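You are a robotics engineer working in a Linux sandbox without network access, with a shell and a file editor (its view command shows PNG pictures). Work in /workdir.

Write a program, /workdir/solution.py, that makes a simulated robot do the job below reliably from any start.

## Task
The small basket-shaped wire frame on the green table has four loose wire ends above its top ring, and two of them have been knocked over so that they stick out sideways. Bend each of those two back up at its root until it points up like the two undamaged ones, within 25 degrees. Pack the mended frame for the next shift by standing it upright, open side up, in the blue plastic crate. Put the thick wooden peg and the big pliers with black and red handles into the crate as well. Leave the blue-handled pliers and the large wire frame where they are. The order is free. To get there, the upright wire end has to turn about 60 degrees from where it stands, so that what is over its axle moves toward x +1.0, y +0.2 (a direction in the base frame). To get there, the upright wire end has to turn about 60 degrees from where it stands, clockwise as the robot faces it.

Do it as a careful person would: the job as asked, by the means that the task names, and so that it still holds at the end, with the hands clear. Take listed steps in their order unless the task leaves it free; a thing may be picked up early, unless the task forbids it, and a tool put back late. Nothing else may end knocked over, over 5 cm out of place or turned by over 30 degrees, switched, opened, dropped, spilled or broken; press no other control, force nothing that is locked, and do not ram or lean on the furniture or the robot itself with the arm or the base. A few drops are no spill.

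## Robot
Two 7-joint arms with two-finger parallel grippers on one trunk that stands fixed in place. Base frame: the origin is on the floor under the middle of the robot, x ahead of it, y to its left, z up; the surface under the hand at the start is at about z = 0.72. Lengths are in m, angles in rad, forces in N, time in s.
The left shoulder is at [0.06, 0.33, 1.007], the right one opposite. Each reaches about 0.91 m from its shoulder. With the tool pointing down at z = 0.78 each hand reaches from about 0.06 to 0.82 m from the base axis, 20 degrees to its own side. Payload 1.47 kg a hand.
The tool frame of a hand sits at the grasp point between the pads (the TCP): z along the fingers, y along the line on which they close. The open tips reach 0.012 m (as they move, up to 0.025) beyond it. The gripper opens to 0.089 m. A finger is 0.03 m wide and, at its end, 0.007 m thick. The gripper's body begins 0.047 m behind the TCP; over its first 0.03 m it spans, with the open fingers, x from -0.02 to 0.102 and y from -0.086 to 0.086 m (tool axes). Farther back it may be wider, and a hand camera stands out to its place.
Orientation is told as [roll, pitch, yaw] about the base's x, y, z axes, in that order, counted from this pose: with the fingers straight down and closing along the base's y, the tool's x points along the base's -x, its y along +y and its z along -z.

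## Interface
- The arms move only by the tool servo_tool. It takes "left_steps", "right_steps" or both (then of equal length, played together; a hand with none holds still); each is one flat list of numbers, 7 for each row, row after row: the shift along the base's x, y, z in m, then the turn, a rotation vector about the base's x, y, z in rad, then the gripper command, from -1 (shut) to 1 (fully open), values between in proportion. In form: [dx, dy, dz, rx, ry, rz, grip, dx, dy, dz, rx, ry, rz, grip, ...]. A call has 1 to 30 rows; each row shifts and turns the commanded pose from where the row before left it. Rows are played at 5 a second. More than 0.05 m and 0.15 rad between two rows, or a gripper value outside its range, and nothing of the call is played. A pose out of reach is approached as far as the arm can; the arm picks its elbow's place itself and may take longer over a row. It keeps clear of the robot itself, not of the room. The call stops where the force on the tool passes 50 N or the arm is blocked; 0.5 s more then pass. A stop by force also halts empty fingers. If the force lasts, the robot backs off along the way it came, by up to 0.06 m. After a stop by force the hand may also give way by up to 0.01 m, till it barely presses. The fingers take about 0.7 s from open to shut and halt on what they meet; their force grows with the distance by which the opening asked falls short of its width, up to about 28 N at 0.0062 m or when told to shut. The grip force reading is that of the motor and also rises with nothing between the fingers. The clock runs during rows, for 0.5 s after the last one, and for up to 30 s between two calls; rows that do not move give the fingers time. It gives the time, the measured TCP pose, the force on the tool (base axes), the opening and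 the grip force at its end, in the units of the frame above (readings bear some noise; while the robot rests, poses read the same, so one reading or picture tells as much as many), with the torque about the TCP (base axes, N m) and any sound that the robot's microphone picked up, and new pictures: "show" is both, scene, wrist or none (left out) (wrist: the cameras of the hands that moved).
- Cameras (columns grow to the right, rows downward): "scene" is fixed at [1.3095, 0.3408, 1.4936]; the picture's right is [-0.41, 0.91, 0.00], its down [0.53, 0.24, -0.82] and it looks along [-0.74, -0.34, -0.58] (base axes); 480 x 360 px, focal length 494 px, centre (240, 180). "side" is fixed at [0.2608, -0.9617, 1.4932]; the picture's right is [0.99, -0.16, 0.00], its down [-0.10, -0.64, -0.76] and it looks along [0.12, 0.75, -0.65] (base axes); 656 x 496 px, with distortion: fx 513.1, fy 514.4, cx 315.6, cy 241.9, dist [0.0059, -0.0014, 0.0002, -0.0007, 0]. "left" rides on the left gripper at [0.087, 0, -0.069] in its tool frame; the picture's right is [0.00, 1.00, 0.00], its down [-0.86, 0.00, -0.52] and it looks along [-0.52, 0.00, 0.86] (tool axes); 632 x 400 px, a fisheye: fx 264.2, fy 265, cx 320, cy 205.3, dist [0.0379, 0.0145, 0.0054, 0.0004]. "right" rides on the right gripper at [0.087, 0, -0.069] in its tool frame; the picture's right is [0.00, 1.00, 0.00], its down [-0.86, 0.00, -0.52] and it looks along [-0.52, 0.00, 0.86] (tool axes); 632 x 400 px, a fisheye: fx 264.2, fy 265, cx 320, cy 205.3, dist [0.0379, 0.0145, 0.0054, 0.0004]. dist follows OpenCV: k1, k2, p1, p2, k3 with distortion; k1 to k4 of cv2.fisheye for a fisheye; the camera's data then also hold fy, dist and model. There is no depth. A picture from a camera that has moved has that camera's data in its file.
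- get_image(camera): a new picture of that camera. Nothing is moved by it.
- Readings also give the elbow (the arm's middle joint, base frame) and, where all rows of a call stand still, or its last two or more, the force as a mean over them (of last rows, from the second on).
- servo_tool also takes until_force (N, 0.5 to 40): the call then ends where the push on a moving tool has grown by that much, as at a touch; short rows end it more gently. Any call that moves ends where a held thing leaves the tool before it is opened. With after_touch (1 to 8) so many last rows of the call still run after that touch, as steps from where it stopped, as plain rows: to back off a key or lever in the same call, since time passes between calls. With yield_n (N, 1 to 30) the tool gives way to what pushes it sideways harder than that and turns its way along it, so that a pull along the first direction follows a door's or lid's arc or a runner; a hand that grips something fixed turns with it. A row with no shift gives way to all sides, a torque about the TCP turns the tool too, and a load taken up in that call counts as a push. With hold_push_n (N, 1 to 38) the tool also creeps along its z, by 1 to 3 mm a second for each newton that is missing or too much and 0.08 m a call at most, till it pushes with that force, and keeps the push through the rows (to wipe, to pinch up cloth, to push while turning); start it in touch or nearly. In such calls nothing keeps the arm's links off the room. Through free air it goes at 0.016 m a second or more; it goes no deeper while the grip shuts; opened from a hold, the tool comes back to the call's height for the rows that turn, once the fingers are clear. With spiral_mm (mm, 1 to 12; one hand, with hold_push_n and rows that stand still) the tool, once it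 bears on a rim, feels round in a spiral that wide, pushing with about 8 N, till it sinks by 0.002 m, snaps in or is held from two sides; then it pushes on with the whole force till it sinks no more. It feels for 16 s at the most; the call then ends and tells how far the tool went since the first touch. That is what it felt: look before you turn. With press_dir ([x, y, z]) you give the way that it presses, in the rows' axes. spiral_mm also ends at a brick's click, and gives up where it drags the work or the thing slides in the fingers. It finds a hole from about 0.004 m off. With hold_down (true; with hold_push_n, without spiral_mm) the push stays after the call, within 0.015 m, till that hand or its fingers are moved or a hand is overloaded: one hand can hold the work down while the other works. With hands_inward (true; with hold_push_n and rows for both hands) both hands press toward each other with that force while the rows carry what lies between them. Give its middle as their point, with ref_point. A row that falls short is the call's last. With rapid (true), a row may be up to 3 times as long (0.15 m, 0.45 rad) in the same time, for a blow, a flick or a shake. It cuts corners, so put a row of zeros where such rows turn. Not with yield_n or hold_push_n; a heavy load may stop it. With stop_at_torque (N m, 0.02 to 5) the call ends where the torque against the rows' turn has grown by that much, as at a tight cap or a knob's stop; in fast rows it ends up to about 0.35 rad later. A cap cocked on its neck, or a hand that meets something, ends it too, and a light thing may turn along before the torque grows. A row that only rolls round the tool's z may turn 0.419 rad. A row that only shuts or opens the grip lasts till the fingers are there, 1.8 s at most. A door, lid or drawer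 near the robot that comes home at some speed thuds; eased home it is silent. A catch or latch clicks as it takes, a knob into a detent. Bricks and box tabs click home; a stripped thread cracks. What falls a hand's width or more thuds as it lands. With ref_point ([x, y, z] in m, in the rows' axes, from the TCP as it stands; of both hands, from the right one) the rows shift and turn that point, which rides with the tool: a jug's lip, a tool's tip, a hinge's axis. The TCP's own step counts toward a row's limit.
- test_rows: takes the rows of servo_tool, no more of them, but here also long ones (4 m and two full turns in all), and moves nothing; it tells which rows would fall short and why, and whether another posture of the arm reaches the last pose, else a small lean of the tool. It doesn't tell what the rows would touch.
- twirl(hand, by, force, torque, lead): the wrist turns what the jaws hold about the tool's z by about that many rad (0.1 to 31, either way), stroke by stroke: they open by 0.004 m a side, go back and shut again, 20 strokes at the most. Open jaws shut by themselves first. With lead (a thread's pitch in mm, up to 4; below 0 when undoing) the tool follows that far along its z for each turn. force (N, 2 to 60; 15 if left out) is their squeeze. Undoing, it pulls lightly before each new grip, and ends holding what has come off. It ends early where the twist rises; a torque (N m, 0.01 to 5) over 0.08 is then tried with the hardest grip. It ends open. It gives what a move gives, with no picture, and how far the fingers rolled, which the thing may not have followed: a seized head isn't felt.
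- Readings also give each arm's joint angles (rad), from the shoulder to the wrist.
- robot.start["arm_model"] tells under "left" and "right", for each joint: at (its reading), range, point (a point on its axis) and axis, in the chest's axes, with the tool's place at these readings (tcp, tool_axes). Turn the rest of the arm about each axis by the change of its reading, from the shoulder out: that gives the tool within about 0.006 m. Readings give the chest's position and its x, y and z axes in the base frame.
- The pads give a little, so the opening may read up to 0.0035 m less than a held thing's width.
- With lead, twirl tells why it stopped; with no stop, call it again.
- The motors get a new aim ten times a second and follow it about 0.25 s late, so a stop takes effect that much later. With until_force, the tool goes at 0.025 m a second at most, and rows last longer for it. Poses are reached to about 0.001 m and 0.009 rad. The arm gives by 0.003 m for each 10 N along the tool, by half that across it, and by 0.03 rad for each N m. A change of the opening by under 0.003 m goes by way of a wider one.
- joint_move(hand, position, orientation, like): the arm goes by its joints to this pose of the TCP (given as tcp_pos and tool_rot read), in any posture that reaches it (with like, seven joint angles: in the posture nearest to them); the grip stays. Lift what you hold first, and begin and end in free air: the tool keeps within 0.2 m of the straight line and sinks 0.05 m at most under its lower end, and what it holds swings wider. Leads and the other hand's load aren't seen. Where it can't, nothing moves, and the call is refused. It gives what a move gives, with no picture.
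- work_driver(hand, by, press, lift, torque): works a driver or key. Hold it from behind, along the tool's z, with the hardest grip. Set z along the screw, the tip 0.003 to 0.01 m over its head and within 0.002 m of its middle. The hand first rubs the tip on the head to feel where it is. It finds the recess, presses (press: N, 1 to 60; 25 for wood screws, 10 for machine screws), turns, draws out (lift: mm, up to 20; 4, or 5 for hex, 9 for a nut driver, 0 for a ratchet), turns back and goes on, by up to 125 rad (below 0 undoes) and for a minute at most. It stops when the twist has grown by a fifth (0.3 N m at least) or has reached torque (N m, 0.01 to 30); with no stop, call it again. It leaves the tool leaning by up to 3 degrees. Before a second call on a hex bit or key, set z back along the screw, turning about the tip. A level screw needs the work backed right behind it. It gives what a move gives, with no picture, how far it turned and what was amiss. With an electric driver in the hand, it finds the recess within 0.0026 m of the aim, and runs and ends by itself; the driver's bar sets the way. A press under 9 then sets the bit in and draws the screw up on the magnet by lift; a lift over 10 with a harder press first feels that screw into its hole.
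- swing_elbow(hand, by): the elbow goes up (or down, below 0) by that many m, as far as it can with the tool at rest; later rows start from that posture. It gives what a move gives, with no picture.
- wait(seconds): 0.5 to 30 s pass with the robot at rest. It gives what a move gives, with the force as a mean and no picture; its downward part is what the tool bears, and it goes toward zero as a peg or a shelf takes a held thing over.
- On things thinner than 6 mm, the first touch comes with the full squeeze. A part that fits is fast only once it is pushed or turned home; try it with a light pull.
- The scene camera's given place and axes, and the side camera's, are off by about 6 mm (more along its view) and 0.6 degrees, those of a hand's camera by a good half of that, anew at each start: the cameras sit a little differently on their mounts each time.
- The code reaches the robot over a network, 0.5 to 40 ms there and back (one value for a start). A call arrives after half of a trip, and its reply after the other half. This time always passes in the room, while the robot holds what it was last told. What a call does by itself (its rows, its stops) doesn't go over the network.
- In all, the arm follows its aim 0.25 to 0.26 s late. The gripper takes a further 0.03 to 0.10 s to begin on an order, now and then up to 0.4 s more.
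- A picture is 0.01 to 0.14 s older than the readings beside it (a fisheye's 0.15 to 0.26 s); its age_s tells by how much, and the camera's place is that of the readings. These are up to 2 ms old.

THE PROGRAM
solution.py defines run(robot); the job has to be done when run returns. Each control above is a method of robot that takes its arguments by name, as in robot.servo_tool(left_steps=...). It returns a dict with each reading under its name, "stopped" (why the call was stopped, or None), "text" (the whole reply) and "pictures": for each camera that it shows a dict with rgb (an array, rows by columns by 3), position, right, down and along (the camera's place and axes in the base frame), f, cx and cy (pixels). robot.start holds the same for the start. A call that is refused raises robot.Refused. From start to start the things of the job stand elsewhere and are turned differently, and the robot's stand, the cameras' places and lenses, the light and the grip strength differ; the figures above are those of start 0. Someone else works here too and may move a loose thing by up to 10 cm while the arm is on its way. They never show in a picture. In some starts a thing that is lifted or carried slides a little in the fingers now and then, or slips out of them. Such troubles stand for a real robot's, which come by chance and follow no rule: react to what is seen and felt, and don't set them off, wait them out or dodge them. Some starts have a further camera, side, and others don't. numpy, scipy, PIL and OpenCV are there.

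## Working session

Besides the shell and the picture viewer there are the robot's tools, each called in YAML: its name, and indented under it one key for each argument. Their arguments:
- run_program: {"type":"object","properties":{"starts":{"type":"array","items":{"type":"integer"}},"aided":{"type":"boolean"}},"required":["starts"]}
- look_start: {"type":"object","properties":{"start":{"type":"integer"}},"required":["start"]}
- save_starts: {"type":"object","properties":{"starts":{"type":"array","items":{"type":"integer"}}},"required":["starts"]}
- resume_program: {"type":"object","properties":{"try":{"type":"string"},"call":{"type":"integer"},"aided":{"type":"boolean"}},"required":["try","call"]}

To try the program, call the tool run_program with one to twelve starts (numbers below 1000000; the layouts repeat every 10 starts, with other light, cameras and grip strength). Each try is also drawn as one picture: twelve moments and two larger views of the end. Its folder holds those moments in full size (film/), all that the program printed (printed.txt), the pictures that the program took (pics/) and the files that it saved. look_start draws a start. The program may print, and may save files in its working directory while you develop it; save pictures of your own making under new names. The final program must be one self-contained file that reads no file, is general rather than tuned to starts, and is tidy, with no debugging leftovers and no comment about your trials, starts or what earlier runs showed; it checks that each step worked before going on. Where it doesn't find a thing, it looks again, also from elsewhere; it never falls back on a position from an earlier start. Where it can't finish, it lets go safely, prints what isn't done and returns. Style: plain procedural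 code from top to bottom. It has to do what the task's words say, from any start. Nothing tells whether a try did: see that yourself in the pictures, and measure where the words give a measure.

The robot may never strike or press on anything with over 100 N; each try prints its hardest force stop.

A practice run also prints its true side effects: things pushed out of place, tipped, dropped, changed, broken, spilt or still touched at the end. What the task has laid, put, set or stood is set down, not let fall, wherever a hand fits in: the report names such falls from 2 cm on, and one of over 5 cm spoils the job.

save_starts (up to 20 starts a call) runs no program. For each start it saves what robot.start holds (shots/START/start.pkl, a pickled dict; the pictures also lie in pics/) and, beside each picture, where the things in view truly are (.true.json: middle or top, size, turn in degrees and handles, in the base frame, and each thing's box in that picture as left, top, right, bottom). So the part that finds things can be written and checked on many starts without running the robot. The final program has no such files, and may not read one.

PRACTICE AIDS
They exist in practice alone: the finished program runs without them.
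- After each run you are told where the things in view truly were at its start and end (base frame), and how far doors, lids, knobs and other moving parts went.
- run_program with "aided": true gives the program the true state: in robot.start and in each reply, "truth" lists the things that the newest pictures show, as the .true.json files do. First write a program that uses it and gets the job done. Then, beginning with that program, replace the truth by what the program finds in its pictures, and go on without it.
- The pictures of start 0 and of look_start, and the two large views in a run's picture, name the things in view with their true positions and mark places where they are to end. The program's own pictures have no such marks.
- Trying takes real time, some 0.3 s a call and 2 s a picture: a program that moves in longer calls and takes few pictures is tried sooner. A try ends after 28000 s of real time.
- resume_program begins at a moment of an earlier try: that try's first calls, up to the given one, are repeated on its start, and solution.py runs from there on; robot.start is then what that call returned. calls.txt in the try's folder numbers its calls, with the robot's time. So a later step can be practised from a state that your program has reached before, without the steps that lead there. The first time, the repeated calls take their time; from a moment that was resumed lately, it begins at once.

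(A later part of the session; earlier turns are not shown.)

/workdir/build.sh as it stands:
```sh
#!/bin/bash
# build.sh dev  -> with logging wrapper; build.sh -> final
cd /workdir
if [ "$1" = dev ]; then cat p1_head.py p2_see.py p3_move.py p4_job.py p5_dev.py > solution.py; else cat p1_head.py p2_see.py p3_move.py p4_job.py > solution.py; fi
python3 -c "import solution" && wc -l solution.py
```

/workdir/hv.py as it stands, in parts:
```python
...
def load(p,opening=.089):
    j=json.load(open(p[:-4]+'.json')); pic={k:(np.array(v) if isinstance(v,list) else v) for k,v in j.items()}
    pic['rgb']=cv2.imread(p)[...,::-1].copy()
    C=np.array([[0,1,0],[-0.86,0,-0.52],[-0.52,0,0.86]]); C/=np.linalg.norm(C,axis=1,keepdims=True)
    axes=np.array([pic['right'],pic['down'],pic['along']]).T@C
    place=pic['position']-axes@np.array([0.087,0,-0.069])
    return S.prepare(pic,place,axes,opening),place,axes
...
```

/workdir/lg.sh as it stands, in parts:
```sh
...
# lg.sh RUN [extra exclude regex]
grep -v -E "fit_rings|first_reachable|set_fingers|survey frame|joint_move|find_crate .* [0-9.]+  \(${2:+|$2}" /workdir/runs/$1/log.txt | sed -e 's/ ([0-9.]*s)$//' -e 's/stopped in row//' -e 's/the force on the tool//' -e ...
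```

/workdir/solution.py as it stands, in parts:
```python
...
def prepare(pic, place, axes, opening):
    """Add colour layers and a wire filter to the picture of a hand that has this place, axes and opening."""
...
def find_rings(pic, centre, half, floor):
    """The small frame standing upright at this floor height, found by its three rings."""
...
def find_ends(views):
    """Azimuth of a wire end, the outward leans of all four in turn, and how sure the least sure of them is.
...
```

```bash
cd /workdir && grep -v -E "fit_rings|first_reachable|joint_move|find_crate|survey|confirm|set_fingers 0.0(36|50|89|41)|pick pliers" runs/051_start102/log.txt | sed -e 's/ ([0-9.]*s)$//' -e 's/  */ /g' -e 's/the force on the tool changed by as much as was asked/touch/' -e 's/ M \[.*//' | cut -c1-150 | tail -66
```

```text
[66] #42 set_fingers 0.024 left w 0.0235 gf 0.0 F [-0.1, 0.2, 0.1]
[66] call 43 stopped in row 4 (left hand): touch; [0.3426, -0.2651, 0.749] {'left_ft_force': [-1.0, 0.1, 1.7], 'left_grip_force': 0.1}
[68] #44 set_fingers 0.000 left w 0.0178 gf 27.5 F [-0.2, -0.7, 0.0]
[73] #46 set_fingers 0.043 left w 0.0433 gf 0.0 F [-0.4, 0.1, 0.3]
[76] TEST drag handle (-0.018, 0.022, -0.12) (1,) 0.6 0.3 (0.04, 0.0)
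[79] #52 locate pliers [ 0.376 -0.197 0.72 ] yaw 278 sc 0.89 spread 0
[79] plan_grasp FAILED neither hand gets at the pliers
[79] pick FAILED neither hand gets at the pliers
[79] TEST drag handle (-0.05, 0.0245, 0.0) (1,) -0.3 -0.3 (-0.04, 0.0)
[83] #56 locate pliers [ 0.376 -0.197 0.72 ] yaw 278 sc 0.89 spread 1
[89] #58 plan_grasp right drag handle [ 0.4 -0.14 0.75 -1.4 -0.34 0.25] room 0.008
[104] #67 pliers_shown 0.83
[105] #68 set_fingers 0.024 right w 0.0252 gf 0.8 F [-1.6, -0.2, 1.5]
[105] call 69 stopped in row 5 (right hand): touch; [0.4042, -0.1437, 0.7523] {'right_ft_force': [-0.2, 0.1, 0.3], 'right_grip_force': 0.2}
[107] #70 set_fingers 0.000 right w 0.0167 gf 27.5 F [-2.0, -0.7, 1.3]
[110] #72 set_fingers 0.042 right w 0.0411 gf 0.0 F [-0.1, 0.5, -0.2]
[114] TEST drag head (0.075, 0.0, 0.0) (0,) 0.6 0 (0.03, 0.03)
[122] #79 locate pliers [ 0.341 -0.196 0.72 ] yaw 275 sc 0.89 spread 0
[128] #81 plan_grasp right drag head [ 0.35 -0.27 0.75 -1.48 0.6 0.06] room 0.007
[141] #90 pliers_shown 0.92
[142] #91 set_fingers 0.040 right w 0.0401 gf 0.0 F [-1.0, 0.3, -0.4]
[142] call 92 stopped in row 4 (right hand): touch; [0.3461, -0.2684, 0.7484] {'right_ft_force': [0.1, 0.3, 0.4], 'right_grip_force': 0.0}
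[144] #93 set_fingers 0.000 right w 0.0298 gf 27.7 F [-2.5, -0.7, 4.0]
[148] #95 set_fingers 0.055 right w 0.0543 gf 0.0 F [0.9, -0.7, -0.3]
[152] TEST drag head (0.075, 0.0, 0.0) (0,) 0.3 0 (-0.04, -0.02)
[162] #104 locate pliers [ 0.372 -0.166 0.72 ] yaw 276 sc 0.90 spread 0
[168] #106 plan_grasp right drag head [ 0.38 -0.24 0.75 -1.46 0.3 0.03] room 0.020
[182] #115 pliers_shown 0.90
[184] #116 set_fingers 0.040 right w 0.0401 gf 0.0 F [-0.5, -0.3, -0.2]
[184] call 117 stopped in row 2 (right hand): touch; [0.3816, -0.2389, 0.7475] {'right_ft_force': [0.3, 0.3, 0.0], 'right_grip_force': 0.0}
[186] #118 set_fingers 0.000 right w 0.0301 gf 27.2 F [-0.4, -1.4, 3.2]
[190] #120 set_fingers 0.055 right w 0.055 gf 0.1 F [0.8, 0.0, 0.0]
[194] TEST drag handle (-0.05, 0.0245, 0.0) (-1,) 0.3 -0.3 (-0.03, 0.0)
[201] #127 locate pliers [ 0.337 -0.185 0.72 ] yaw 277 sc 0.87 spread 0
[206] #129 plan_grasp right drag handle [ 0.31 -0.14 0.75 -1.5 0.27 0.32] room 0.025
[217] call 136 stopped in row 10 (right hand): touch [0.3137, -0.1377, 0.7534] {'right_ft_force': [-0.7, 0.8, 1.3], 'right_grip_force': 0.0}
[220] #138 pliers_shown 0.92
[221] #139 set_fingers 0.024 right w 0.0237 gf 0.1 F [-0.9, -0.2, 0.0]
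[221] call 140 stopped in row 4 (right hand): touch; [0.3141, -0.1369, 0.7523] {'right_ft_force': [-1.2, -0.6, 0.8], 'right_grip_force': 0.0}
[224] #141 set_fingers 0.000 right w 0.0165 gf 28.0 F [-0.4, 0.0, 0.9]
[227] #143 set_fingers 0.042 right w 0.0409 gf 0.1 F [-0.6, 0.1, -0.1]
[230] TEST drag head (0.075, 0.0, 0.0) (0,) 0.0 0 (0.04, 0.0)
[238] #150 locate pliers [ 0.309 -0.185 0.72 ] yaw 275 sc 0.80 spread 0
[244] #152 plan_grasp right drag head [ 0.31 -0.26 0.74 -1.49 0. 0. ] room 0.025
[256] #160 pliers_shown 0.92
[257] #161 set_fingers 0.040 right w 0.0403 gf 0.0 F [-0.4, -0.1, 0.1]
[257] call 162 stopped in row 2 (right hand): touch; [0.313, -0.2598, 0.7443] {'right_ft_force': [0.7, -0.1, 0.1], 'right_grip_force': 0.1}
[259] #163 set_fingers 0.000 right w 0.0301 gf 27.9 F [-0.7, -0.5, 2.6]
[262] #165 set_fingers 0.055 right w 0.0553 gf 0.1 F [-0.2, 0.3, 0.3]
[266] TEST drag handle (-0.078, 0.0235, 0.15) (1,) -0.6 -0.3 (0.04, 0.0)
[274] #172 locate pliers [ 0.348 -0.185 0.72 ] yaw 277 sc 0.89 spread 0
[280] #174 plan_grasp right drag handle [ 0.37 -0.1 0.75 -1.21 -0.66 0.09] room 0.004
[296] #183 pliers_shown 0.92
[298] #184 set_fingers 0.024 right w 0.0249 gf 0.8 F [-1.9, 0.2, 1.7]
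[298] call 185 stopped in row 3 (right hand): touch; [0.372, -0.0992, 0.7546] {'right_ft_force': [-0.3, -0.4, -0.3], 'right_grip_force': 0.0}
[300] #186 set_fingers 0.000 right w 0.0166 gf 27.8 F [-1.1, -0.2, 2.3]
[303] #188 set_fingers 0.042 right w 0.0419 gf 0.0 F [0.0, -1.1, 0.9]
[307] TEST drag head (0.075, 0.0, 0.0) (0,) -0.3 0 (-0.03, -0.02)
[316] #195 locate pliers [ 0.384 -0.184 0.72 ] yaw 275 sc 0.89 spread 8
[321] #197 plan_grasp right drag head [ 0.39 -0.26 0.75 -1.49 -0.3 -0.03] room 0.025
[335] #206 pliers_shown 0.88
[336] #207 set_fingers 0.040 right w 0.04 gf 0.4 F [-1.0, -0.3, -0.6]
[336] call 208 stopped in row 3 (right hand): touch; [0.3919, -0.2614, 0.7477] {'right_ft_force': [0.5, 0.7, 1.1], 'right_grip_force': 0.1}
[339] #209 set_fingers 0.000 right w 0.0299 gf 27.8 F [-1.6, -0.7, 2.7]
[342] #211 set_fingers 0.055 right w 0.0545 gf 0.1 F [0.4, 0.5, 0.1]
[353] #218 locate pliers [ 0.357 -0.202 0.72 ] yaw 276 sc 0.89 spread 0
```

```bash
cd /workdir; ./build.sh && python3 - <<'E'
import pickle,cv2,numpy as np
import solution as S
for p in pickle.load(open('runs/051_start102/pics.pkl','rb')):
    if p['pose'][0][2]<.95 or p['n']<15: continue
    q=dict(p,rgb=cv2.imdecode(p['rgb'],1)); pic=S.prepare(q,*p['pose'])
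    t=S.find_rings(pic,np.array([.59,0,.72]),.04,.72)
    if t['score']>.45:
        yaw,le,su=S.find_ends([(pic,t['foot'])]); print(p['n'],p['hand'],np.round(t['at'][:2],3),round(t['score'],2),'rib',round(np.degrees(yaw)%45,1))
E
python3 - <<'E'
import pickle,numpy as np
for n,k,d in pickle.load(open('/workdir/runs/051_start102/joints.pkl','rb')):
    if 174<=n<=190: print(n,k,d['right_tcp_pos'],d['right_ft_force'])
E
```

```text
1552 solution.py
16 left [ 0.587 -0.005] 0.61 rib 14.0
20 left [ 0.587 -0.001] 0.92 rib 14.0
24 left [0.594 0.   ] 0.93 rib 14.0
28 left [0.594 0.001] 0.93 rib 14.0
32 left [0.596 0.002] 0.76 rib 13.0
52 left [0.593 0.003] 0.79 rib 42.0
56 left [0.594 0.003] 0.79 rib 41.0
79 left [0.594 0.004] 0.79 rib 13.0
104 left [0.593 0.003] 0.88 rib 14.0
127 left [0.593 0.003] 0.83 rib 13.0
150 left [0.593 0.004] 0.85 rib 13.0
172 left [0.591 0.001] 0.8 rib 12.0
195 left [ 0.598 -0.002] 0.87 rib 21.0
218 left [ 0.595 -0.004] 0.69 rib 20.0
175 servo_tool [0.3933, -0.0227, 1.1205] [0.6, -0.2, 0.2]
176 servo_tool [0.3922, -0.0222, 0.8268] [-0.2, 0.7, -0.2]
177 wait [0.3922, -0.0225, 0.8259] [-1.1, 0.6, -0.6]
179 servo_tool [0.3919, -0.0214, 0.8261] [1.2, 0.6, 0.1]
180 servo_tool [0.3741, -0.0804, 0.7778] [0.1, -0.2, -0.3]
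181 servo_tool [0.3719, -0.099, 0.7552] [0.2, 0.0, -0.3]
182 wait [0.372, -0.0989, 0.7553] [-0.1, 0.0, -0.2]
184 servo_tool [0.3715, -0.0988, 0.7557] [-1.9, 0.2, 1.7]
185 servo_tool [0.372, -0.0992, 0.7546] [-0.3, -0.4, -0.3]
186 servo_tool [0.3719, -0.0991, 0.7554] [-1.1, -0.2, 2.3]
187 servo_tool [0.4118, -0.1, 0.7577] [-0.2, 0.2, -0.5]
188 servo_tool [0.4118, -0.0999, 0.7587] [0.0, -1.1, 0.9]
189 servo_tool [0.4183, -0.0543, 0.9485] [-0.3, -0.9, 0.1]
190 servo_tool [0.4183, -0.0542, 0.9487] [-0.6, -0.5, 0.3]
```

```bash
cd /workdir && ./build.sh && awk 'length>120' solution.py | head; wc -l solution.py; cp solution.py bak/solution_final_e.py; mkdir -p bak/e && cp p1_head.py p2_see.py p3_move.py p4_job.py bak/e/; python3 -m pyflakes solution.py 2>&1 | head; cat build.sh; ls
```

```text
1552 solution.py
1552 solution.py
python3.13: No module named pyflakes
#!/bin/bash
# build.sh dev  -> with logging wrapper; build.sh -> final
cd /workdir
if [ "$1" = dev ]; then cat p1_head.py p2_see.py p3_move.py p4_job.py p5_dev.py > solution.py; else cat p1_head.py p2_see.py p3_move.py p4_job.py > solution.py; fi
python3 -c "import solution" && wc -l solution.py
bak
body_chk.py
build.sh
cam.py
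chk.py
chk2.py
dev.py
ed.py
hp.py
hv.py
j4.py
jl.py
lg.sh
lib0.py
mkx.py
mont.py
p1_head.py
p2_see.py
p3_move.py
p4_job.py
p5_dev.py
p6_drag.py
pics
runs
sh.py
shots
solution.py
sp.py
start0
sum.py
t1.py
t10.py
t11.py
t12.py
t13.py
t14.py
t15.py
t16.py
t17.py
t18.py
t19.py
t2.py
t20.py
t21.py
t22.py
t23.py
t24.py
t25.py
t3.py
t30.py
t31.py
t32.py
t4.py
t5.py
t6.py
t7.py
t8.py
t9.py
t94.py
t94b.py
tr.py
trc.py
trr.py
v
x1.py
x2.py
x3.py
x4.py
x5.py
x6.py
x7.py
```

run_program:
  starts: [110,111,112,113,114,115,116,117,118,119]

```text
start 110: the program ran to its end; ended at 768 s after 466 calls; force stops 0; side effects: none; picture: runs/052_start110/film.png
truly, at the start (base frame, m): small started wire frame middle [0.64, -0.05, 0.77], turned 180.0 degrees; crate top [0.681, 0.259, 0.733], turned 180.0 degrees; thick wooden mandrel middle [0.37, -0.233, 0.78], turned 87.0 degrees; combination pliers middle [0.423, -0.469, 0.728], turned -98.0 degrees; small blue pliers middle [0.419, 0.0, 0.727], turned -85.0 degrees; pliers handle middle [0.443, 0.012, 0.726], turned to 6.0 degrees (shut 0.0, open 32.0)
truly, at the end (base frame, m): small started wire frame middle [0.754, 0.238, 0.784], turned 115.0 degrees; crate top [0.683, 0.264, 0.733], turned 180.0 degrees; thick wooden mandrel middle [0.552, 0.22, 0.793], turned 170.0 degrees; combination pliers middle [0.633, 0.266, 0.742], turned 88.0 degrees; raised wire end middle [0.58, -0.517, 0.966], turned to -0.0 degrees (shut 0.0, open 178.0); raised wire end middle middle [0.595, -0.508, 0.977], turned to 0.0 degrees (shut 0.0, open 178.0); raised wire end tip middle [0.614, -0.493, 0.987], turned to -0.0 degrees (shut 0.0, open 178.0); steel parts dish middle [0.43, 0.68, 0.741], turned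 180.0 degrees; wire S-hook middle [0.51, 0.57, 0.722], turned -55.0 degrees
truly, parts that move: pliers handle turns from 0 (shut) to 32 (open) degrees: 6 at the start, -0 to 30.5 on the way, 0 at the end; pliers handle turns from 0 (shut) to 32 (open) degrees: 1 at the start, 1 to 1 on the way, 1 at the end; pliers handle turns from 0 (shut) to 32 (open) degrees: 6 at the start, 6 to 6 on the way, 6 at the end; raised wire end turns from 0 (shut) to 178 (open) degrees: -0 at the start, -0 to -0 on the way, -0 at the end; raised wire end middle turns from 0 (shut) to 178 (open) degrees: 0 at the start, 0 to 0 on the way, 0 at the end; raised wire end tip turns from 0 (shut) to 178 (open) degrees: -0 at the start, -0 to -0 on the way, -0 at the end; upright wire end tip turns from 0 (shut) to 178 (open) degrees: -0 at the start, -0 to -0 on the way, -0 at the end; upright wire end middle turns from 0 (shut) to 178 (open) degrees: 0 at the start, 0 to 0.2 on the way, 0.2 at the end
Trouble: the hand met something on its way to the pliers
Trouble: the pliers slipped out of the fingers
Trouble: the peg slipped out of the fingers
Trouble: the peg slipped out of the fingers

start 111: the program ran to its end; ended at 551 s after 345 calls; force stops 0; side effects: none; picture: runs/052_start111/film.png
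truly, at the start (base frame, m): small started wire frame middle [0.64, 0.05, 0.77], turned 180.0 degrees; crate top [0.681, 0.359, 0.733], turned 180.0 degrees; thick wooden mandrel middle [0.737, -0.137, 0.78], turned -18.0 degrees; combination pliers middle [0.397, -0.518, 0.728], turned 86.0 degrees; small blue pliers middle [0.419, 0.1, 0.727], turned -85.0 degrees; pliers handle middle [0.443, 0.112, 0.726], turned to 6.0 degrees (shut 0.0, open 32.0); short cut length of wire middle [0.404, 0.41, 0.721]; raised wire end tip middle [0.614, -0.393, 0.987], turned to -0.0 degrees (shut 0.0, open 178.0); raised wire end middle middle [0.595, -0.408, 0.977], turned to 0.0 degrees (shut 0.0, open 178.0); middle cut length of wire middle [0.439, 0.43, 0.721]; long cut length of wire middle [0.37, 0.445, 0.721]
truly, at the end (base frame, m): small started wire frame middle [0.751, 0.37, 0.784], turned -56.0 degrees; crate top [0.681, 0.359, 0.733], turned 180.0 degrees; thick wooden mandrel middle [0.552, 0.386, 0.793], turned 11.0 degrees; combination pliers middle [0.635, 0.366, 0.742], turned 89.0 degrees; raised wire end middle [0.58, -0.417, 0.966], turned to -0.0 degrees (shut 0.0, open 178.0); raised wire end middle middle [0.595, -0.408, 0.977], turned to 0.0 degrees (shut 0.0, open 178.0); raised wire end tip middle [0.614, -0.393, 0.987], turned to -0.0 degrees (shut 0.0, open 178.0); long cut length of wire middle [0.37, 0.445, 0.721]; short cut length of wire middle [0.404, 0.41, 0.721]; middle cut length of wire middle [0.439, 0.43, 0.721]
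truly, parts that move: pliers handle turns from 0 (shut) to 32 (open) degrees: 6 at the start, -0 to 6 on the way, 0 at the end; raised wire end tip turns from 0 (shut) to 178 (open) degrees: -0 at the start, -0 to -0 on the way, -0 at the end; raised wire end middle turns from 0 (shut) to 178 (open) degrees: 0 at the start, 0 to 0 on the way, 0 at the end; pliers handle turns from 0 (shut) to 32 (open) degrees: 1 at the start, 1 to 1 on the way, 1 at the end; pliers handle turns from 0 (shut) to 32 (open) degrees: 6 at the start, 6 to 6 on the way, 6 at the end; raised wire end turns from 0 (shut) to 178 (open) degrees: -0 at the start, -0 to -0 on the way, -0 at the end; upright wire end middle turns from 0 (shut) to 178 (open) degrees: 0 at the start, -0.1 to 0 on the way, -0.1 at the end; upright wire end tip turns from 0 (shut) to 178 (open) degrees: -0 at the start, -0 to 0.1 on the way, 0.1 at the end
Trouble: the pliers slipped out of the fingers
Trouble: the pliers slipped out of the fingers

start 112: the program ran to its end; ended at 519 s after 319 calls; force stops 0; side effects: none; picture: runs/052_start112/film.png
truly, at the start (base frame, m): small started wire frame middle [0.59, 0.0, 0.77], turned 180.0 degrees; crate top [0.631, 0.309, 0.733], turned 180.0 degrees; thick wooden mandrel middle [0.625, -0.155, 0.78], turned -143.0 degrees; combination pliers middle [0.364, -0.282, 0.728], turned -82.0 degrees; upright wire end tip middle [0.556, 0.141, 0.85], turned to -0.0 degrees (shut 0.0, open 178.0); upright wire end middle middle [0.563, 0.113, 0.836], turned to 0.0 degrees (shut 0.0, open 178.0); raised wire end tip middle [0.564, -0.443, 0.987], turned to -0.0 degrees (shut 0.0, open 178.0); raised wire end middle middle [0.545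, -0.458, 0.977], turned to 0.0 degrees (shut 0.0, open 178.0); small blue pliers middle [0.369, 0.05, 0.727], turned -85.0 degrees; upright wire end tip middle [0.677, 0.021, 0.882], turned to -0.0 degrees (shut 0.0, open 178.0); pliers handle middle [0.393, 0.062, 0.726], turned to 6.0 degrees (shut 0.0, open 32.0)
truly, at the end (base frame, m): small started wire frame middle [0.703, 0.309, 0.784], turned -149.0 degrees; crate top [0.631, 0.309, 0.733], turned 180.0 degrees; thick wooden mandrel middle [0.5, 0.279, 0.793], turned 98.0 degrees; combination pliers middle [0.561, 0.301, 0.741], turned -89.0 degrees; raised wire end middle [0.53, -0.467, 0.966], turned to -0.0 degrees (shut 0.0, open 178.0); raised wire end middle middle [0.545, -0.458, 0.977], turned to 0.0 degrees (shut 0.0, open 178.0); raised wire end tip middle [0.564, -0.443, 0.987], turned to -0.0 degrees (shut 0.0, open 178.0); straight wire end tip middle [0.543, -0.348, 0.869], turned to -0.0 degrees (shut 0.0, open 178.0); steel parts dish middle [0.38, 0.73, 0.741], turned 180.0 degrees; long cut length of wire middle [0.32, 0.395, 0.721]; middle cut length of wire middle [0.389, 0.38, 0.721]; upright wire end tip middle [0.64, 0.37, 0.9], turned to 0.3 degrees (shut 0.0, open 178.0)
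truly, parts that move: upright wire end tip turns from 0 (shut) to 178 (open) degrees: -0 at the start, -0 to -0 on the way, -0 at the end; upright wire end middle turns from 0 (shut) to 178 (open) degrees: 0 at the start, 0 to 0 on the way, -0 at the end; raised wire end tip turns from 0 (shut) to 178 (open) degrees: -0 at the start, -0 to -0 on the way, -0 at the end; raised wire end middle turns from 0 (shut) to 178 (open) degrees: 0 at the start, 0 to 0 on the way, 0 at the end; upright wire end tip turns from 0 (shut) to 178 (open) degrees: -0 at the start, -0 to -0 on the way, -0 at the end; pliers handle turns from 0 (shut) to 32 (open) degrees: 6 at the start, -0 to 6 on the way, -0 at the end; upright wire end tip turns from 0 (shut) to 178 (open) degrees: -0 at the start, -0 to 0.8 on the way, 0.3 at the end; upright wire end middle turns from 0 (shut) to 178 (open) degrees: 0 at the start, 0 to 0 on the way, 0 at the end
Trouble: the pliers slipped out of the fingers
Trouble: the hand met something on its way to the pliers
Trouble: the pliers slipped out of the fingers

start 113: the program ran to its end; ended at 497 s after 302 calls; force stops 0; side effects: none; picture: runs/052_start113/film.png
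truly, at the start (base frame, m): small started wire frame middle [0.54, 0.0, 0.77], turned 180.0 degrees; crate top [0.581, 0.309, 0.733], turned 180.0 degrees; thick wooden mandrel middle [0.574, -0.229, 0.78], turned 136.0 degrees; combination pliers middle [0.298, -0.547, 0.728], turned -63.0 degrees; raised wire end tip middle [0.514, -0.443, 0.987], turned to -0.0 degrees (shut 0.0, open 178.0); raised wire end middle middle [0.495, -0.458, 0.977], turned to 0.0 degrees (shut 0.0, open 178.0); raised wire end middle [0.48, -0.467, 0.966], turned to -0.0 degrees (shut 0.0, open 178.0); pliers handle middle [0.343, 0.062, 0.726], turned to 6.0 degrees (shut 0.0, open 32.0); small blue pliers middle [0.319, 0.05, 0.727], turned -85.0 degrees; plastic crate middle [0.581, 0.308, 0.806], turned 180.0 degrees; short cut length of wire middle [0.304, 0.36, 0.721]
truly, at the end (base frame, m): small started wire frame middle [0.655, 0.308, 0.784], turned 120.0 degrees; crate top [0.581, 0.309, 0.733], turned 180.0 degrees; thick wooden mandrel middle [0.451, 0.289, 0.793], turned 16.0 degrees; combination pliers middle [0.513, 0.296, 0.741], turned -91.0 degrees; raised wire end middle [0.48, -0.467, 0.966], turned to -0.0 degrees (shut 0.0, open 178.0); raised wire end middle middle [0.495, -0.458, 0.977], turned to 0.0 degrees (shut 0.0, open 178.0); raised wire end tip middle [0.514, -0.443, 0.987], turned to -0.0 degrees (shut 0.0, open 178.0); wire S-hook middle [0.41, 0.62, 0.722], turned -55.0 degrees; short hooked wire end middle middle [0.682, -0.51, 0.988], turned to 0.0 degrees (shut 0.0, open 178.0); upright wire end tip middle [0.594, 0.37, 0.89], turned to 2.3 degrees (shut 0.0, open 178.0); steel parts dish middle [0.33, 0.73, 0.741], turned 180.0 degrees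; short hooked wire end tip middle [0.693, -0.511, 0.997], turned to -0.0 degrees (shut 0.0, open 178.0); long cut length of wire middle [0.27, 0.395, 0.721]; middle cut length of wire middle [0.339, 0.38, 0.721]; large wire frame middle [0.606, -0.516, 0.87], turned 180.0 degrees; short cut length of wire middle [0.304, 0.36, 0.721]
truly, parts that move: raised wire end tip turns from 0 (shut) to 178 (open) degrees: -0 at the start, -0 to -0 on the way, -0 at the end; raised wire end middle turns from 0 (shut) to 178 (open) degrees: 0 at the start, 0 to 0 on the way, 0 at the end; raised wire end turns from 0 (shut) to 178 (open) degrees: -0 at the start, -0 to -0 on the way, -0 at the end; pliers handle turns from 0 (shut) to 32 (open) degrees: 6 at the start, -0 to 6 on the way, -0 at the end; pliers handle turns from 0 (shut) to 32 (open) degrees: 1 at the start, 1 to 1 on the way, 1 at the end; pliers handle turns from 0 (shut) to 32 (open) degrees: 6 at the start, 6 to 6 on the way, 6 at the end; short hooked wire end middle turns from 0 (shut) to 178 (open) degrees: 0 at the start, 0 to 0 on the way, 0 at the end; short hooked wire end tip turns from 0 (shut) to 178 (open) degrees: -0 at the start, -0 to -0 on the way, -0 at the end

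start 114: the program ran to its end; ended at 431 s after 269 calls; force stops 0; side effects: none; picture: runs/052_start114/film.png
truly, at the start (base frame, m): small started wire frame middle [0.54, 0.0, 0.77], turned -180.0 degrees; crate top [0.581, 0.309, 0.733], turned 180.0 degrees; thick wooden mandrel middle [0.529, -0.196, 0.78], turned 122.0 degrees; combination pliers middle [0.261, -0.501, 0.728], turned -91.0 degrees; pliers handle middle [0.343, 0.062, 0.726], turned to 6.0 degrees (shut 0.0, open 32.0); raised wire end tip middle [0.515, -0.443, 0.987], turned to -0.0 degrees (shut 0.0, open 178.0); small blue pliers middle [0.319, 0.05, 0.727], turned -85.0 degrees; raised wire end middle middle [0.495, -0.458, 0.977], turned to 0.0 degrees (shut 0.0, open 178.0); raised wire end middle [0.48, -0.466, 0.966], turned to -0.0 degrees (shut 0.0, open 178.0); plastic crate middle [0.581, 0.309, 0.806], turned 180.0 degrees
truly, at the end (base frame, m): small started wire frame middle [0.652, 0.297, 0.784], turned -148.0 degrees; crate top [0.581, 0.309, 0.733], turned 180.0 degrees; thick wooden mandrel middle [0.449, 0.288, 0.793], turned 46.0 degrees; combination pliers middle [0.51, 0.297, 0.741], turned -90.0 degrees; raised wire end middle [0.48, -0.466, 0.966], turned to -0.0 degrees (shut 0.0, open 178.0); raised wire end middle middle [0.495, -0.458, 0.977], turned to 0.0 degrees (shut 0.0, open 178.0); raised wire end tip middle [0.515, -0.443, 0.987], turned to -0.0 degrees (shut 0.0, open 178.0); straight wire end tip middle [0.493, -0.348, 0.869], turned to -0.0 degrees (shut 0.0, open 178.0); short hooked wire end middle middle [0.682, -0.51, 0.988], turned to 0.0 degrees (shut 0.0, open 178.0); upright wire end tip middle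 [0.586, 0.359, 0.899], turned to 0.1 degrees (shut 0.0, open 178.0); short hooked wire end tip middle [0.693, -0.511, 0.997], turned to -0.0 degrees (shut 0.0, open 178.0); large wire frame middle [0.606, -0.516, 0.87], turned -180.0 degrees; wire S-hook middle [0.41, 0.62, 0.722], turned -55.0 degrees; steel parts dish middle [0.33, 0.73, 0.741], turned 180.0 degrees; long cut length of wire middle [0.27, 0.395, 0.721]; middle cut length of wire middle [0.339, 0.38, 0.721]
truly, parts that move: pliers handle turns from 0 (shut) to 32 (open) degrees: 6 at the start, -0 to 6 on the way, -0 at the end; raised wire end tip turns from 0 (shut) to 178 (open) degrees: -0 at the start, -0 to -0 on the way, -0 at the end; raised wire end middle turns from 0 (shut) to 178 (open) degrees: 0 at the start, 0 to 0 on the way, 0 at the end; raised wire end turns from 0 (shut) to 178 (open) degrees: -0 at the start, -0 to -0 on the way, -0 at the end; pliers handle turns from 0 (shut) to 32 (open) degrees: 1 at the start, 1 to 1 on the way, 1 at the end; pliers handle turns from 0 (shut) to 32 (open) degrees: 6 at the start, 6 to 6 on the way, 6 at the end; short hooked wire end middle turns from 0 (shut) to 178 (open) degrees: 0 at the start, 0 to 0 on the way, 0 at the end; short hooked wire end tip turns from 0 (shut) to 178 (open) degrees: -0 at the start, -0 to -0 on the way, -0 at the end

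start 115: the program ran to its end; ended at 455 s after 276 calls; force stops 0; side effects: none; picture: runs/052_start115/film.png
truly, at the start (base frame, m): small started wire frame middle [0.66, -0.125, 0.77], turned 164.0 degrees; crate top [0.711, 0.233, 0.733], turned 173.0 degrees; thick wooden mandrel middle [0.415, -0.231, 0.78], turned -4.0 degrees; combination pliers middle [0.394, -0.611, 0.728], turned -94.0 degrees; small blue pliers middle [0.419, 0.0, 0.727], turned -85.0 degrees; pliers handle middle [0.443, 0.012, 0.726], turned to 6.0 degrees (shut 0.0, open 32.0)
truly, at the end (base frame, m): small started wire frame middle [0.784, 0.235, 0.784], turned -156.0 degrees; crate top [0.712, 0.233, 0.733], turned 173.0 degrees; thick wooden mandrel middle [0.574, 0.209, 0.793], turned -41.0 degrees; combination pliers middle [0.65, 0.235, 0.742], turned -98.0 degrees; raised wire end middle [0.58, -0.516, 0.966], turned to -0.0 degrees (shut 0.0, open 178.0); raised wire end middle middle [0.595, -0.508, 0.977], turned to 0.0 degrees (shut 0.0, open 178.0); raised wire end tip middle [0.615, -0.493, 0.987], turned to -0.0 degrees (shut 0.0, open 178.0); steel parts dish middle [0.43, 0.68, 0.741], turned 180.0 degrees
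truly, parts that move: pliers handle turns from 0 (shut) to 32 (open) degrees: 6 at the start, -0 to 6 on the way, 0 at the end; raised wire end middle turns from 0 (shut) to 178 (open) degrees: 0 at the start, 0 to 0 on the way, 0 at the end; raised wire end tip turns from 0 (shut) to 178 (open) degrees: -0 at the start, -0 to -0 on the way, -0 at the end; pliers handle turns from 0 (shut) to 32 (open) degrees: 1 at the start, 1 to 1 on the way, 1 at the end; pliers handle turns from 0 (shut) to 32 (open) degrees: 6 at the start, 6 to 6 on the way, 6 at the end; raised wire end turns from 0 (shut) to 178 (open) degrees: -0 at the start, -0 to -0 on the way, -0 at the end; short hooked wire end middle turns from 0 (shut) to 178 (open) degrees: 0 at the start, 0 to 0 on the way, 0 at the end; short hooked wire end tip turns from 0 (shut) to 178 (open) degrees: -0 at the start, -0 to -0 on the way, -0 at the end

start 116: the program ran to its end; ended at 398 s after 273 calls; force stops 0; side effects: none; picture: runs/052_start116/film.png
truly, at the start (base frame, m): small started wire frame middle [0.54, 0.05, 0.77], turned -180.0 degrees; crate top [0.581, 0.359, 0.733], turned 180.0 degrees; thick wooden mandrel middle [0.571, -0.105, 0.78], turned 142.0 degrees; combination pliers middle [0.316, -0.305, 0.728], turned -89.0 degrees; raised wire end tip middle [0.515, -0.393, 0.987], turned to -0.0 degrees (shut 0.0, open 178.0); raised wire end middle middle [0.495, -0.408, 0.977], turned to 0.0 degrees (shut 0.0, open 178.0); raised wire end middle [0.48, -0.416, 0.966], turned to -0.0 degrees (shut 0.0, open 178.0); pliers handle middle [0.343, 0.112, 0.726], turned to 6.0 degrees (shut 0.0, open 32.0); small blue pliers middle [0.319, 0.1, 0.727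], turned -85.0 degrees
truly, at the end (base frame, m): small started wire frame middle [0.653, 0.358, 0.784], turned 123.0 degrees; crate top [0.58, 0.355, 0.733], turned -179.0 degrees; thick wooden mandrel middle [0.456, 0.387, 0.793], turned 142.0 degrees; combination pliers middle [0.478, 0.323, 0.741], turned -117.0 degrees; raised wire end middle [0.48, -0.416, 0.966], turned to -0.0 degrees (shut 0.0, open 178.0); raised wire end middle middle [0.495, -0.408, 0.977], turned to 0.0 degrees (shut 0.0, open 178.0); raised wire end tip middle [0.515, -0.393, 0.987], turned to -0.0 degrees (shut 0.0, open 178.0); upright wire end tip middle [0.59, 0.417, 0.89], turned to 1.6 degrees (shut 0.0, open 178.0); long cut length of wire middle [0.27, 0.445, 0.721]; middle cut length of wire middle [0.339, 0.43, 0.721]; short cut length of wire middle [0.304, 0.41, 0.721]; wire S-hook middle [0.41, 0.67, 0.722], turned -55.0 degrees; short hooked wire end middle middle [0.682, -0.46, 0.988], turned to 0.0 degrees (shut 0.0, open 178.0); straight wire end tip middle [0.493, -0.298, 0.869], turned to -0.0 degrees (shut 0.0, open 178.0); short hooked wire end tip middle [0.693, -0.461, 0.997], turned to -0.0 degrees (shut 0.0, open 178.0); straight wire end middle middle [0.499, -0.304, 0.86], turned to -0.0 degrees (shut 0.0, open 178.0)
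truly, parts that move: raised wire end tip turns from 0 (shut) to 178 (open) degrees: -0 at the start, -0 to -0 on the way, -0 at the end; raised wire end middle turns from 0 (shut) to 178 (open) degrees: 0 at the start, 0 to 0 on the way, 0 at the end; raised wire end turns from 0 (shut) to 178 (open) degrees: -0 at the start, -0 to -0 on the way, -0 at the end; pliers handle turns from 0 (shut) to 32 (open) degrees: 6 at the start, 0 to 6 on the way, 0 at the end; short hooked wire end middle turns from 0 (shut) to 178 (open) degrees: 0 at the start, 0 to 0 on the way, 0 at the end; upright wire end turns from 0 (shut) to 178 (open) degrees: -60 at the start, -60 to 1.2 on the way, 1.2 at the end; upright wire end middle turns from 0 (shut) to 178 (open) degrees: 0 at the start, 0 to 0 on the way, 0 at the end; upright wire end tip turns from 0 (shut) to 178 (open) degrees: -0 at the start, -0 to 1.6 on the way, 1.6 at the end
Trouble: the picture does not show the pliers between the fingers
Trouble: the pliers slipped out of the fingers

start 117: the program ran to its end; ended at 539 s after 322 calls; force stops 0; side effects: none; picture: runs/052_start117/film.png
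truly, at the start (base frame, m): small started wire frame middle [0.567, -0.018, 0.77], turned 172.0 degrees; crate top [0.631, 0.309, 0.733], turned 180.0 degrees; thick wooden mandrel middle [0.664, -0.195, 0.78], turned 72.0 degrees; combination pliers middle [0.346, -0.542, 0.728], turned -81.0 degrees; plastic crate middle [0.631, 0.308, 0.806], turned 180.0 degrees; pliers handle middle [0.393, 0.062, 0.726], turned to 6.0 degrees (shut 0.0, open 32.0); small blue pliers middle [0.369, 0.05, 0.727], turned -85.0 degrees; short cut length of wire middle [0.354, 0.36, 0.721]; middle cut length of wire middle [0.389, 0.38, 0.721]
truly, at the end (base frame, m): small started wire frame middle [0.702, 0.308, 0.784], turned -148.0 degrees; crate top [0.631, 0.309, 0.733], turned 180.0 degrees; thick wooden mandrel middle [0.501, 0.279, 0.793], turned 132.0 degrees; combination pliers middle [0.562, 0.295, 0.741], turned -90.0 degrees; raised wire end middle [0.53, -0.467, 0.966], turned to -0.0 degrees (shut 0.0, open 178.0); raised wire end middle middle [0.545, -0.458, 0.977], turned to 0.0 degrees (shut 0.0, open 178.0); raised wire end tip middle [0.564, -0.443, 0.987], turned to -0.0 degrees (shut 0.0, open 178.0); steel parts dish middle [0.38, 0.73, 0.741], turned 180.0 degrees; long cut length of wire middle [0.32, 0.395, 0.721]; wire S-hook middle [0.46, 0.62, 0.722], turned -55.0 degrees; upright wire end tip middle [0.639, 0.369, 0.9], turned to 0.2 degrees (shut 0.0, open 178.0); middle cut length of wire middle [0.389, 0.38, 0.721]; short cut length of wire middle [0.354, 0.36, 0.721]
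truly, parts that move: pliers handle turns from 0 (shut) to 32 (open) degrees: 6 at the start, -0 to 29.9 on the way, -0 at the end; pliers handle turns from 0 (shut) to 32 (open) degrees: 1 at the start, 1 to 1 on the way, 1 at the end; pliers handle turns from 0 (shut) to 32 (open) degrees: 6 at the start, 6 to 6 on the way, 6 at the end; raised wire end turns from 0 (shut) to 178 (open) degrees: -0 at the start, -0 to -0 on the way, -0 at the end; raised wire end middle turns from 0 (shut) to 178 (open) degrees: 0 at the start, 0 to 0 on the way, 0 at the end; raised wire end tip turns from 0 (shut) to 178 (open) degrees: -0 at the start, -0 to -0 on the way, -0 at the end; short hooked wire end middle turns from 0 (shut) to 178 (open) degrees: 0 at the start, 0 to 0 on the way, 0 at the end; short hooked wire end tip turns from 0 (shut) to 178 (open) degrees: -0 at the start, -0 to -0 on the way, -0 at the end

start 118: the program ran to its end; ended at 527 s after 310 calls; force stops 0; side effects: none; picture: runs/052_start118/film.png
truly, at the start (base frame, m): small started wire frame middle [0.54, 0.0, 0.77], turned 180.0 degrees; crate top [0.581, 0.309, 0.733], turned 180.0 degrees; thick wooden mandrel middle [0.31, -0.09, 0.78], turned 34.0 degrees; combination pliers middle [0.294, -0.616, 0.728], turned -122.0 degrees; raised wire end tip middle [0.514, -0.443, 0.987], turned to -0.0 degrees (shut 0.0, open 178.0); raised wire end middle middle [0.495, -0.458, 0.977], turned to 0.0 degrees (shut 0.0, open 178.0)
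truly, at the end (base frame, m): small started wire frame middle [0.651, 0.307, 0.784], turned -150.0 degrees; crate top [0.581, 0.309, 0.733], turned 180.0 degrees; thick wooden mandrel middle [0.45, 0.277, 0.793], turned 121.0 degrees; combination pliers middle [0.512, 0.293, 0.741], turned -90.0 degrees; raised wire end middle [0.48, -0.467, 0.966], turned to -0.0 degrees (shut 0.0, open 178.0); raised wire end middle middle [0.495, -0.458, 0.977], turned to 0.0 degrees (shut 0.0, open 178.0); raised wire end tip middle [0.514, -0.443, 0.987], turned to -0.0 degrees (shut 0.0, open 178.0); straight wire end tip middle [0.493, -0.348, 0.869], turned to -0.0 degrees (shut 0.0, open 178.0); short hooked wire end middle middle [0.682, -0.51, 0.988], turned to 0.0 degrees (shut 0.0, open 178.0); upright wire end tip middle [0.59, 0.37, 0.9], turned to 0.2 degrees (shut 0.0, open 178.0); short hooked wire end tip middle [0.693, -0.511, 0.997], turned to -0.0 degrees (shut 0.0, open 178.0); large wire frame middle [0.606, -0.516, 0.87], turned 180.0 degrees; wire S-hook middle [0.41, 0.62, 0.722], turned -55.0 degrees; steel parts dish middle [0.33, 0.73, 0.741], turned 180.0 degrees; upright wire end middle middle [0.591, 0.37, 0.868], turned to 0.8 degrees (shut 0.0, open 178.0); long cut length of wire middle [0.27, 0.395, 0.721]
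truly, parts that move: raised wire end tip turns from 0 (shut) to 178 (open) degrees: -0 at the start, -0 to -0 on the way, -0 at the end; raised wire end middle turns from 0 (shut) to 178 (open) degrees: 0 at the start, 0 to 0 on the way, 0 at the end; pliers handle turns from 0 (shut) to 32 (open) degrees: 1 at the start, -0 to 6 on the way, -0 at the end; pliers handle turns from 0 (shut) to 32 (open) degrees: 1 at the start, 1 to 1 on the way, 1 at the end; pliers handle turns from 0 (shut) to 32 (open) degrees: 6 at the start, 6 to 6 on the way, 6 at the end; raised wire end turns from 0 (shut) to 178 (open) degrees: -0 at the start, -0 to -0 on the way, -0 at the end; short hooked wire end middle turns from 0 (shut) to 178 (open) degrees: 0 at the start, 0 to 0 on the way, 0 at the end; short hooked wire end tip turns from 0 (shut) to 178 (open) degrees: -0 at the start, -0 to -0 on the way, -0 at the end

start 119: the program ran to its end; ended at 591 s after 349 calls; force stops 0; side effects: none; picture: runs/052_start119/film.png
truly, at the start (base frame, m): small started wire frame middle [0.59, 0.0, 0.77], turned 180.0 degrees; crate top [0.631, 0.309, 0.733], turned 180.0 degrees; thick wooden mandrel middle [0.656, -0.262, 0.78], turned -155.0 degrees; combination pliers middle [0.365, -0.469, 0.728], turned 92.0 degrees; raised wire end tip middle [0.564, -0.443, 0.987], turned to -0.0 degrees (shut 0.0, open 178.0); raised wire end middle middle [0.545, -0.458, 0.977], turned to 0.0 degrees (shut 0.0, open 178.0); small blue pliers middle [0.369, 0.05, 0.727], turned -85.0 degrees; pliers handle middle [0.393, 0.062, 0.726], turned to 6.0 degrees (shut 0.0, open 32.0)
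truly, at the end (base frame, m): small started wire frame middle [0.704, 0.307, 0.784], turned -150.0 degrees; crate top [0.631, 0.309, 0.733], turned 180.0 degrees; thick wooden mandrel middle [0.502, 0.276, 0.793], turned -65.0 degrees; combination pliers middle [0.565, 0.294, 0.741], turned -90.0 degrees; raised wire end middle [0.53, -0.467, 0.966], turned to -0.0 degrees (shut 0.0, open 178.0); raised wire end middle middle [0.545, -0.458, 0.977], turned to 0.0 degrees (shut 0.0, open 178.0); raised wire end tip middle [0.564, -0.443, 0.987], turned to -0.0 degrees (shut 0.0, open 178.0); straight wire end tip middle [0.543, -0.348, 0.869], turned to -0.0 degrees (shut 0.0, open 178.0); steel parts dish middle [0.38, 0.73, 0.741], turned 180.0 degrees; long cut length of wire middle [0.32, 0.395, 0.721]; middle cut length of wire middle [0.389, 0.38, 0.721]
truly, parts that move: raised wire end tip turns from 0 (shut) to 178 (open) degrees: -0 at the start, -0 to -0 on the way, -0 at the end; raised wire end middle turns from 0 (shut) to 178 (open) degrees: 0 at the start, 0 to 0 on the way, 0 at the end; pliers handle turns from 0 (shut) to 32 (open) degrees: 6 at the start, -0 to 6 on the way, -0 at the end; pliers handle turns from 0 (shut) to 32 (open) degrees: 1 at the start, 1 to 1 on the way, 1 at the end; pliers handle turns from 0 (shut) to 32 (open) degrees: 6 at the start, 6 to 6 on the way, 6 at the end; raised wire end turns from 0 (shut) to 178 (open) degrees: -0 at the start, -0 to -0 on the way, -0 at the end; short hooked wire end middle turns from 0 (shut) to 178 (open) degrees: 0 at the start, 0 to 0 on the way, 0 at the end; short hooked wire end tip turns from 0 (shut) to 178 (open) degrees: -0 at the start, -0 to -0 on the way, -0 at the end
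Trouble: the picture does not show the pliers between the fingers
```

```bash
cd /workdir && cmp solution.py bak/solution_final_e.py && echo same; ls runs | tail -12; cat chk.py | head -60; python3 chk.py 052
```

```text
same
050_start102
051_start102
052_start110
052_start111
052_start112
052_start113
052_start114
052_start115
052_start116
052_start117
052_start118
052_start119
"""chk.py RUNPREFIX : measure the wire ends in the last pictures of each try, and draw a montage"""
import sys, glob, json, re, os
import numpy as np, cv2
sys.path.insert(0,'/workdir')
import importlib.util
spec=importlib.util.spec_from_file_location('S','/workdir/bak/solution_final_a.py'); S=importlib.util.module_from_spec(spec); spec.loader.exec_module(S)
def load(p):
    j=json.load(open(p[:-4]+'.json')); j=j.get('camera',j) if isinstance(j.get('camera'),dict) else j
    pic={k:(np.array(v) if isinstance(v,list) else v) for k,v in j.items()}
    pic['rgb']=cv2.imread(p)[...,::-1].copy()
    # tool frame from camera frame
    C=np.array([[0,1,0],[-0.86,0,-0.52],[-0.52,0,0.86]]); C/=np.linalg.norm(C,axis=1,keepdims=True)
    axes=np.array([pic['right'],pic['down'],pic['along']]).T@C
    place=pic['position']-axes@np.array([0.087,0,-0.069])
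    return S.prepare(pic,place,axes,0.089),place
tiles=[]
for d in sorted(glob.glob('/workdir/runs/'+sys.argv[1]+'_start*'),key=lambda s:int(s.split('start')[-1])):
    ps=sorted(glob.glob(d+'/pics/*_left.png'))[-2:]
    views=[]
    for p in ps:
        pic,place=load(p)
        f=S.find_rings(pic,np.array([*place[:2],.733]),0.15,.733); views.append((pic,f['foot']))
    yaw,leans,sure=S.find_ends(views)
    print(os.path.basename(d),'frame',np.round(views[0][1],3),'leans',np.round(np.degrees(leans)).astype(int),'sure %.2f'%sure)
    pic,foot=views[-1]; im=pic['rgb'][...,::-1].copy(); k=2
    im=cv2.resize(im,None,fx=k,fy=k,interpolation=cv2.INTER_CUBIC)
    for a in yaw+S.circle(4):   # circle = where an undamaged end's tip would be
        tip=foot+S.RING_R*S.heading(a)+S.RING_H*S.UP+0.076*S.end_direction(a,S.UPRIGHT)
        cv2.circle(im,tuple(np.round(S.project(pic,tip)*k+.5).astype(int)),12,(0,255,255),1)
    c=np.round(S.project(pic,foot+0.12*S.UP)*k).astype(int); im=np.pad(im,((400,400),(400,400),(0,0)))
    t=im[c[1]+400-290:c[1]+400+290,c[0]+400-290:c[0]+400+290].copy()
    cv2.putText(t,d.split('start')[-1],(8,30),0,1,(255,255,255),2); tiles.append(cv2.resize(t,(400,400),interpolation=cv2.INTER_AREA))
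while len(tiles)%4: tiles.append(np.zeros_like(tiles[0]))
cv2.imwrite('/workdir/v/m.png',np.vstack([np.hstack(tiles[i:i+4]) for i in range(0,len(tiles),4)]))
052_start110 frame [0.752 0.241 0.728] leans [ 3  1 15  4] sure 0.04
052_start111 frame [0.75  0.369 0.733] leans [  3 -36   4  -1] sure 0.09
052_start112 frame [0.707 0.309 0.733] leans [ 2 -2  4  6] sure 0.38
052_start113 frame [0.655 0.309 0.734] leans [ 0 -9  7  1] sure 0.17
052_start114 frame [0.653 0.297 0.732] leans [-6  4  4  4] sure 0.21
052_start115 frame [0.788 0.237 0.735] leans [3 1 2 4] sure 0.19
052_start116 frame [0.653 0.362 0.733] leans [-2  3 -4  2] sure 0.34
052_start117 frame [0.702 0.307 0.738] leans [2 6 2 0] sure 0.31
052_start118 frame [0.653 0.306 0.732] leans [ 4 -3  2  4] sure 0.16
052_start119 frame [0.698 0.306 0.737] leans [ 3  0 -2  4] sure 0.20
```

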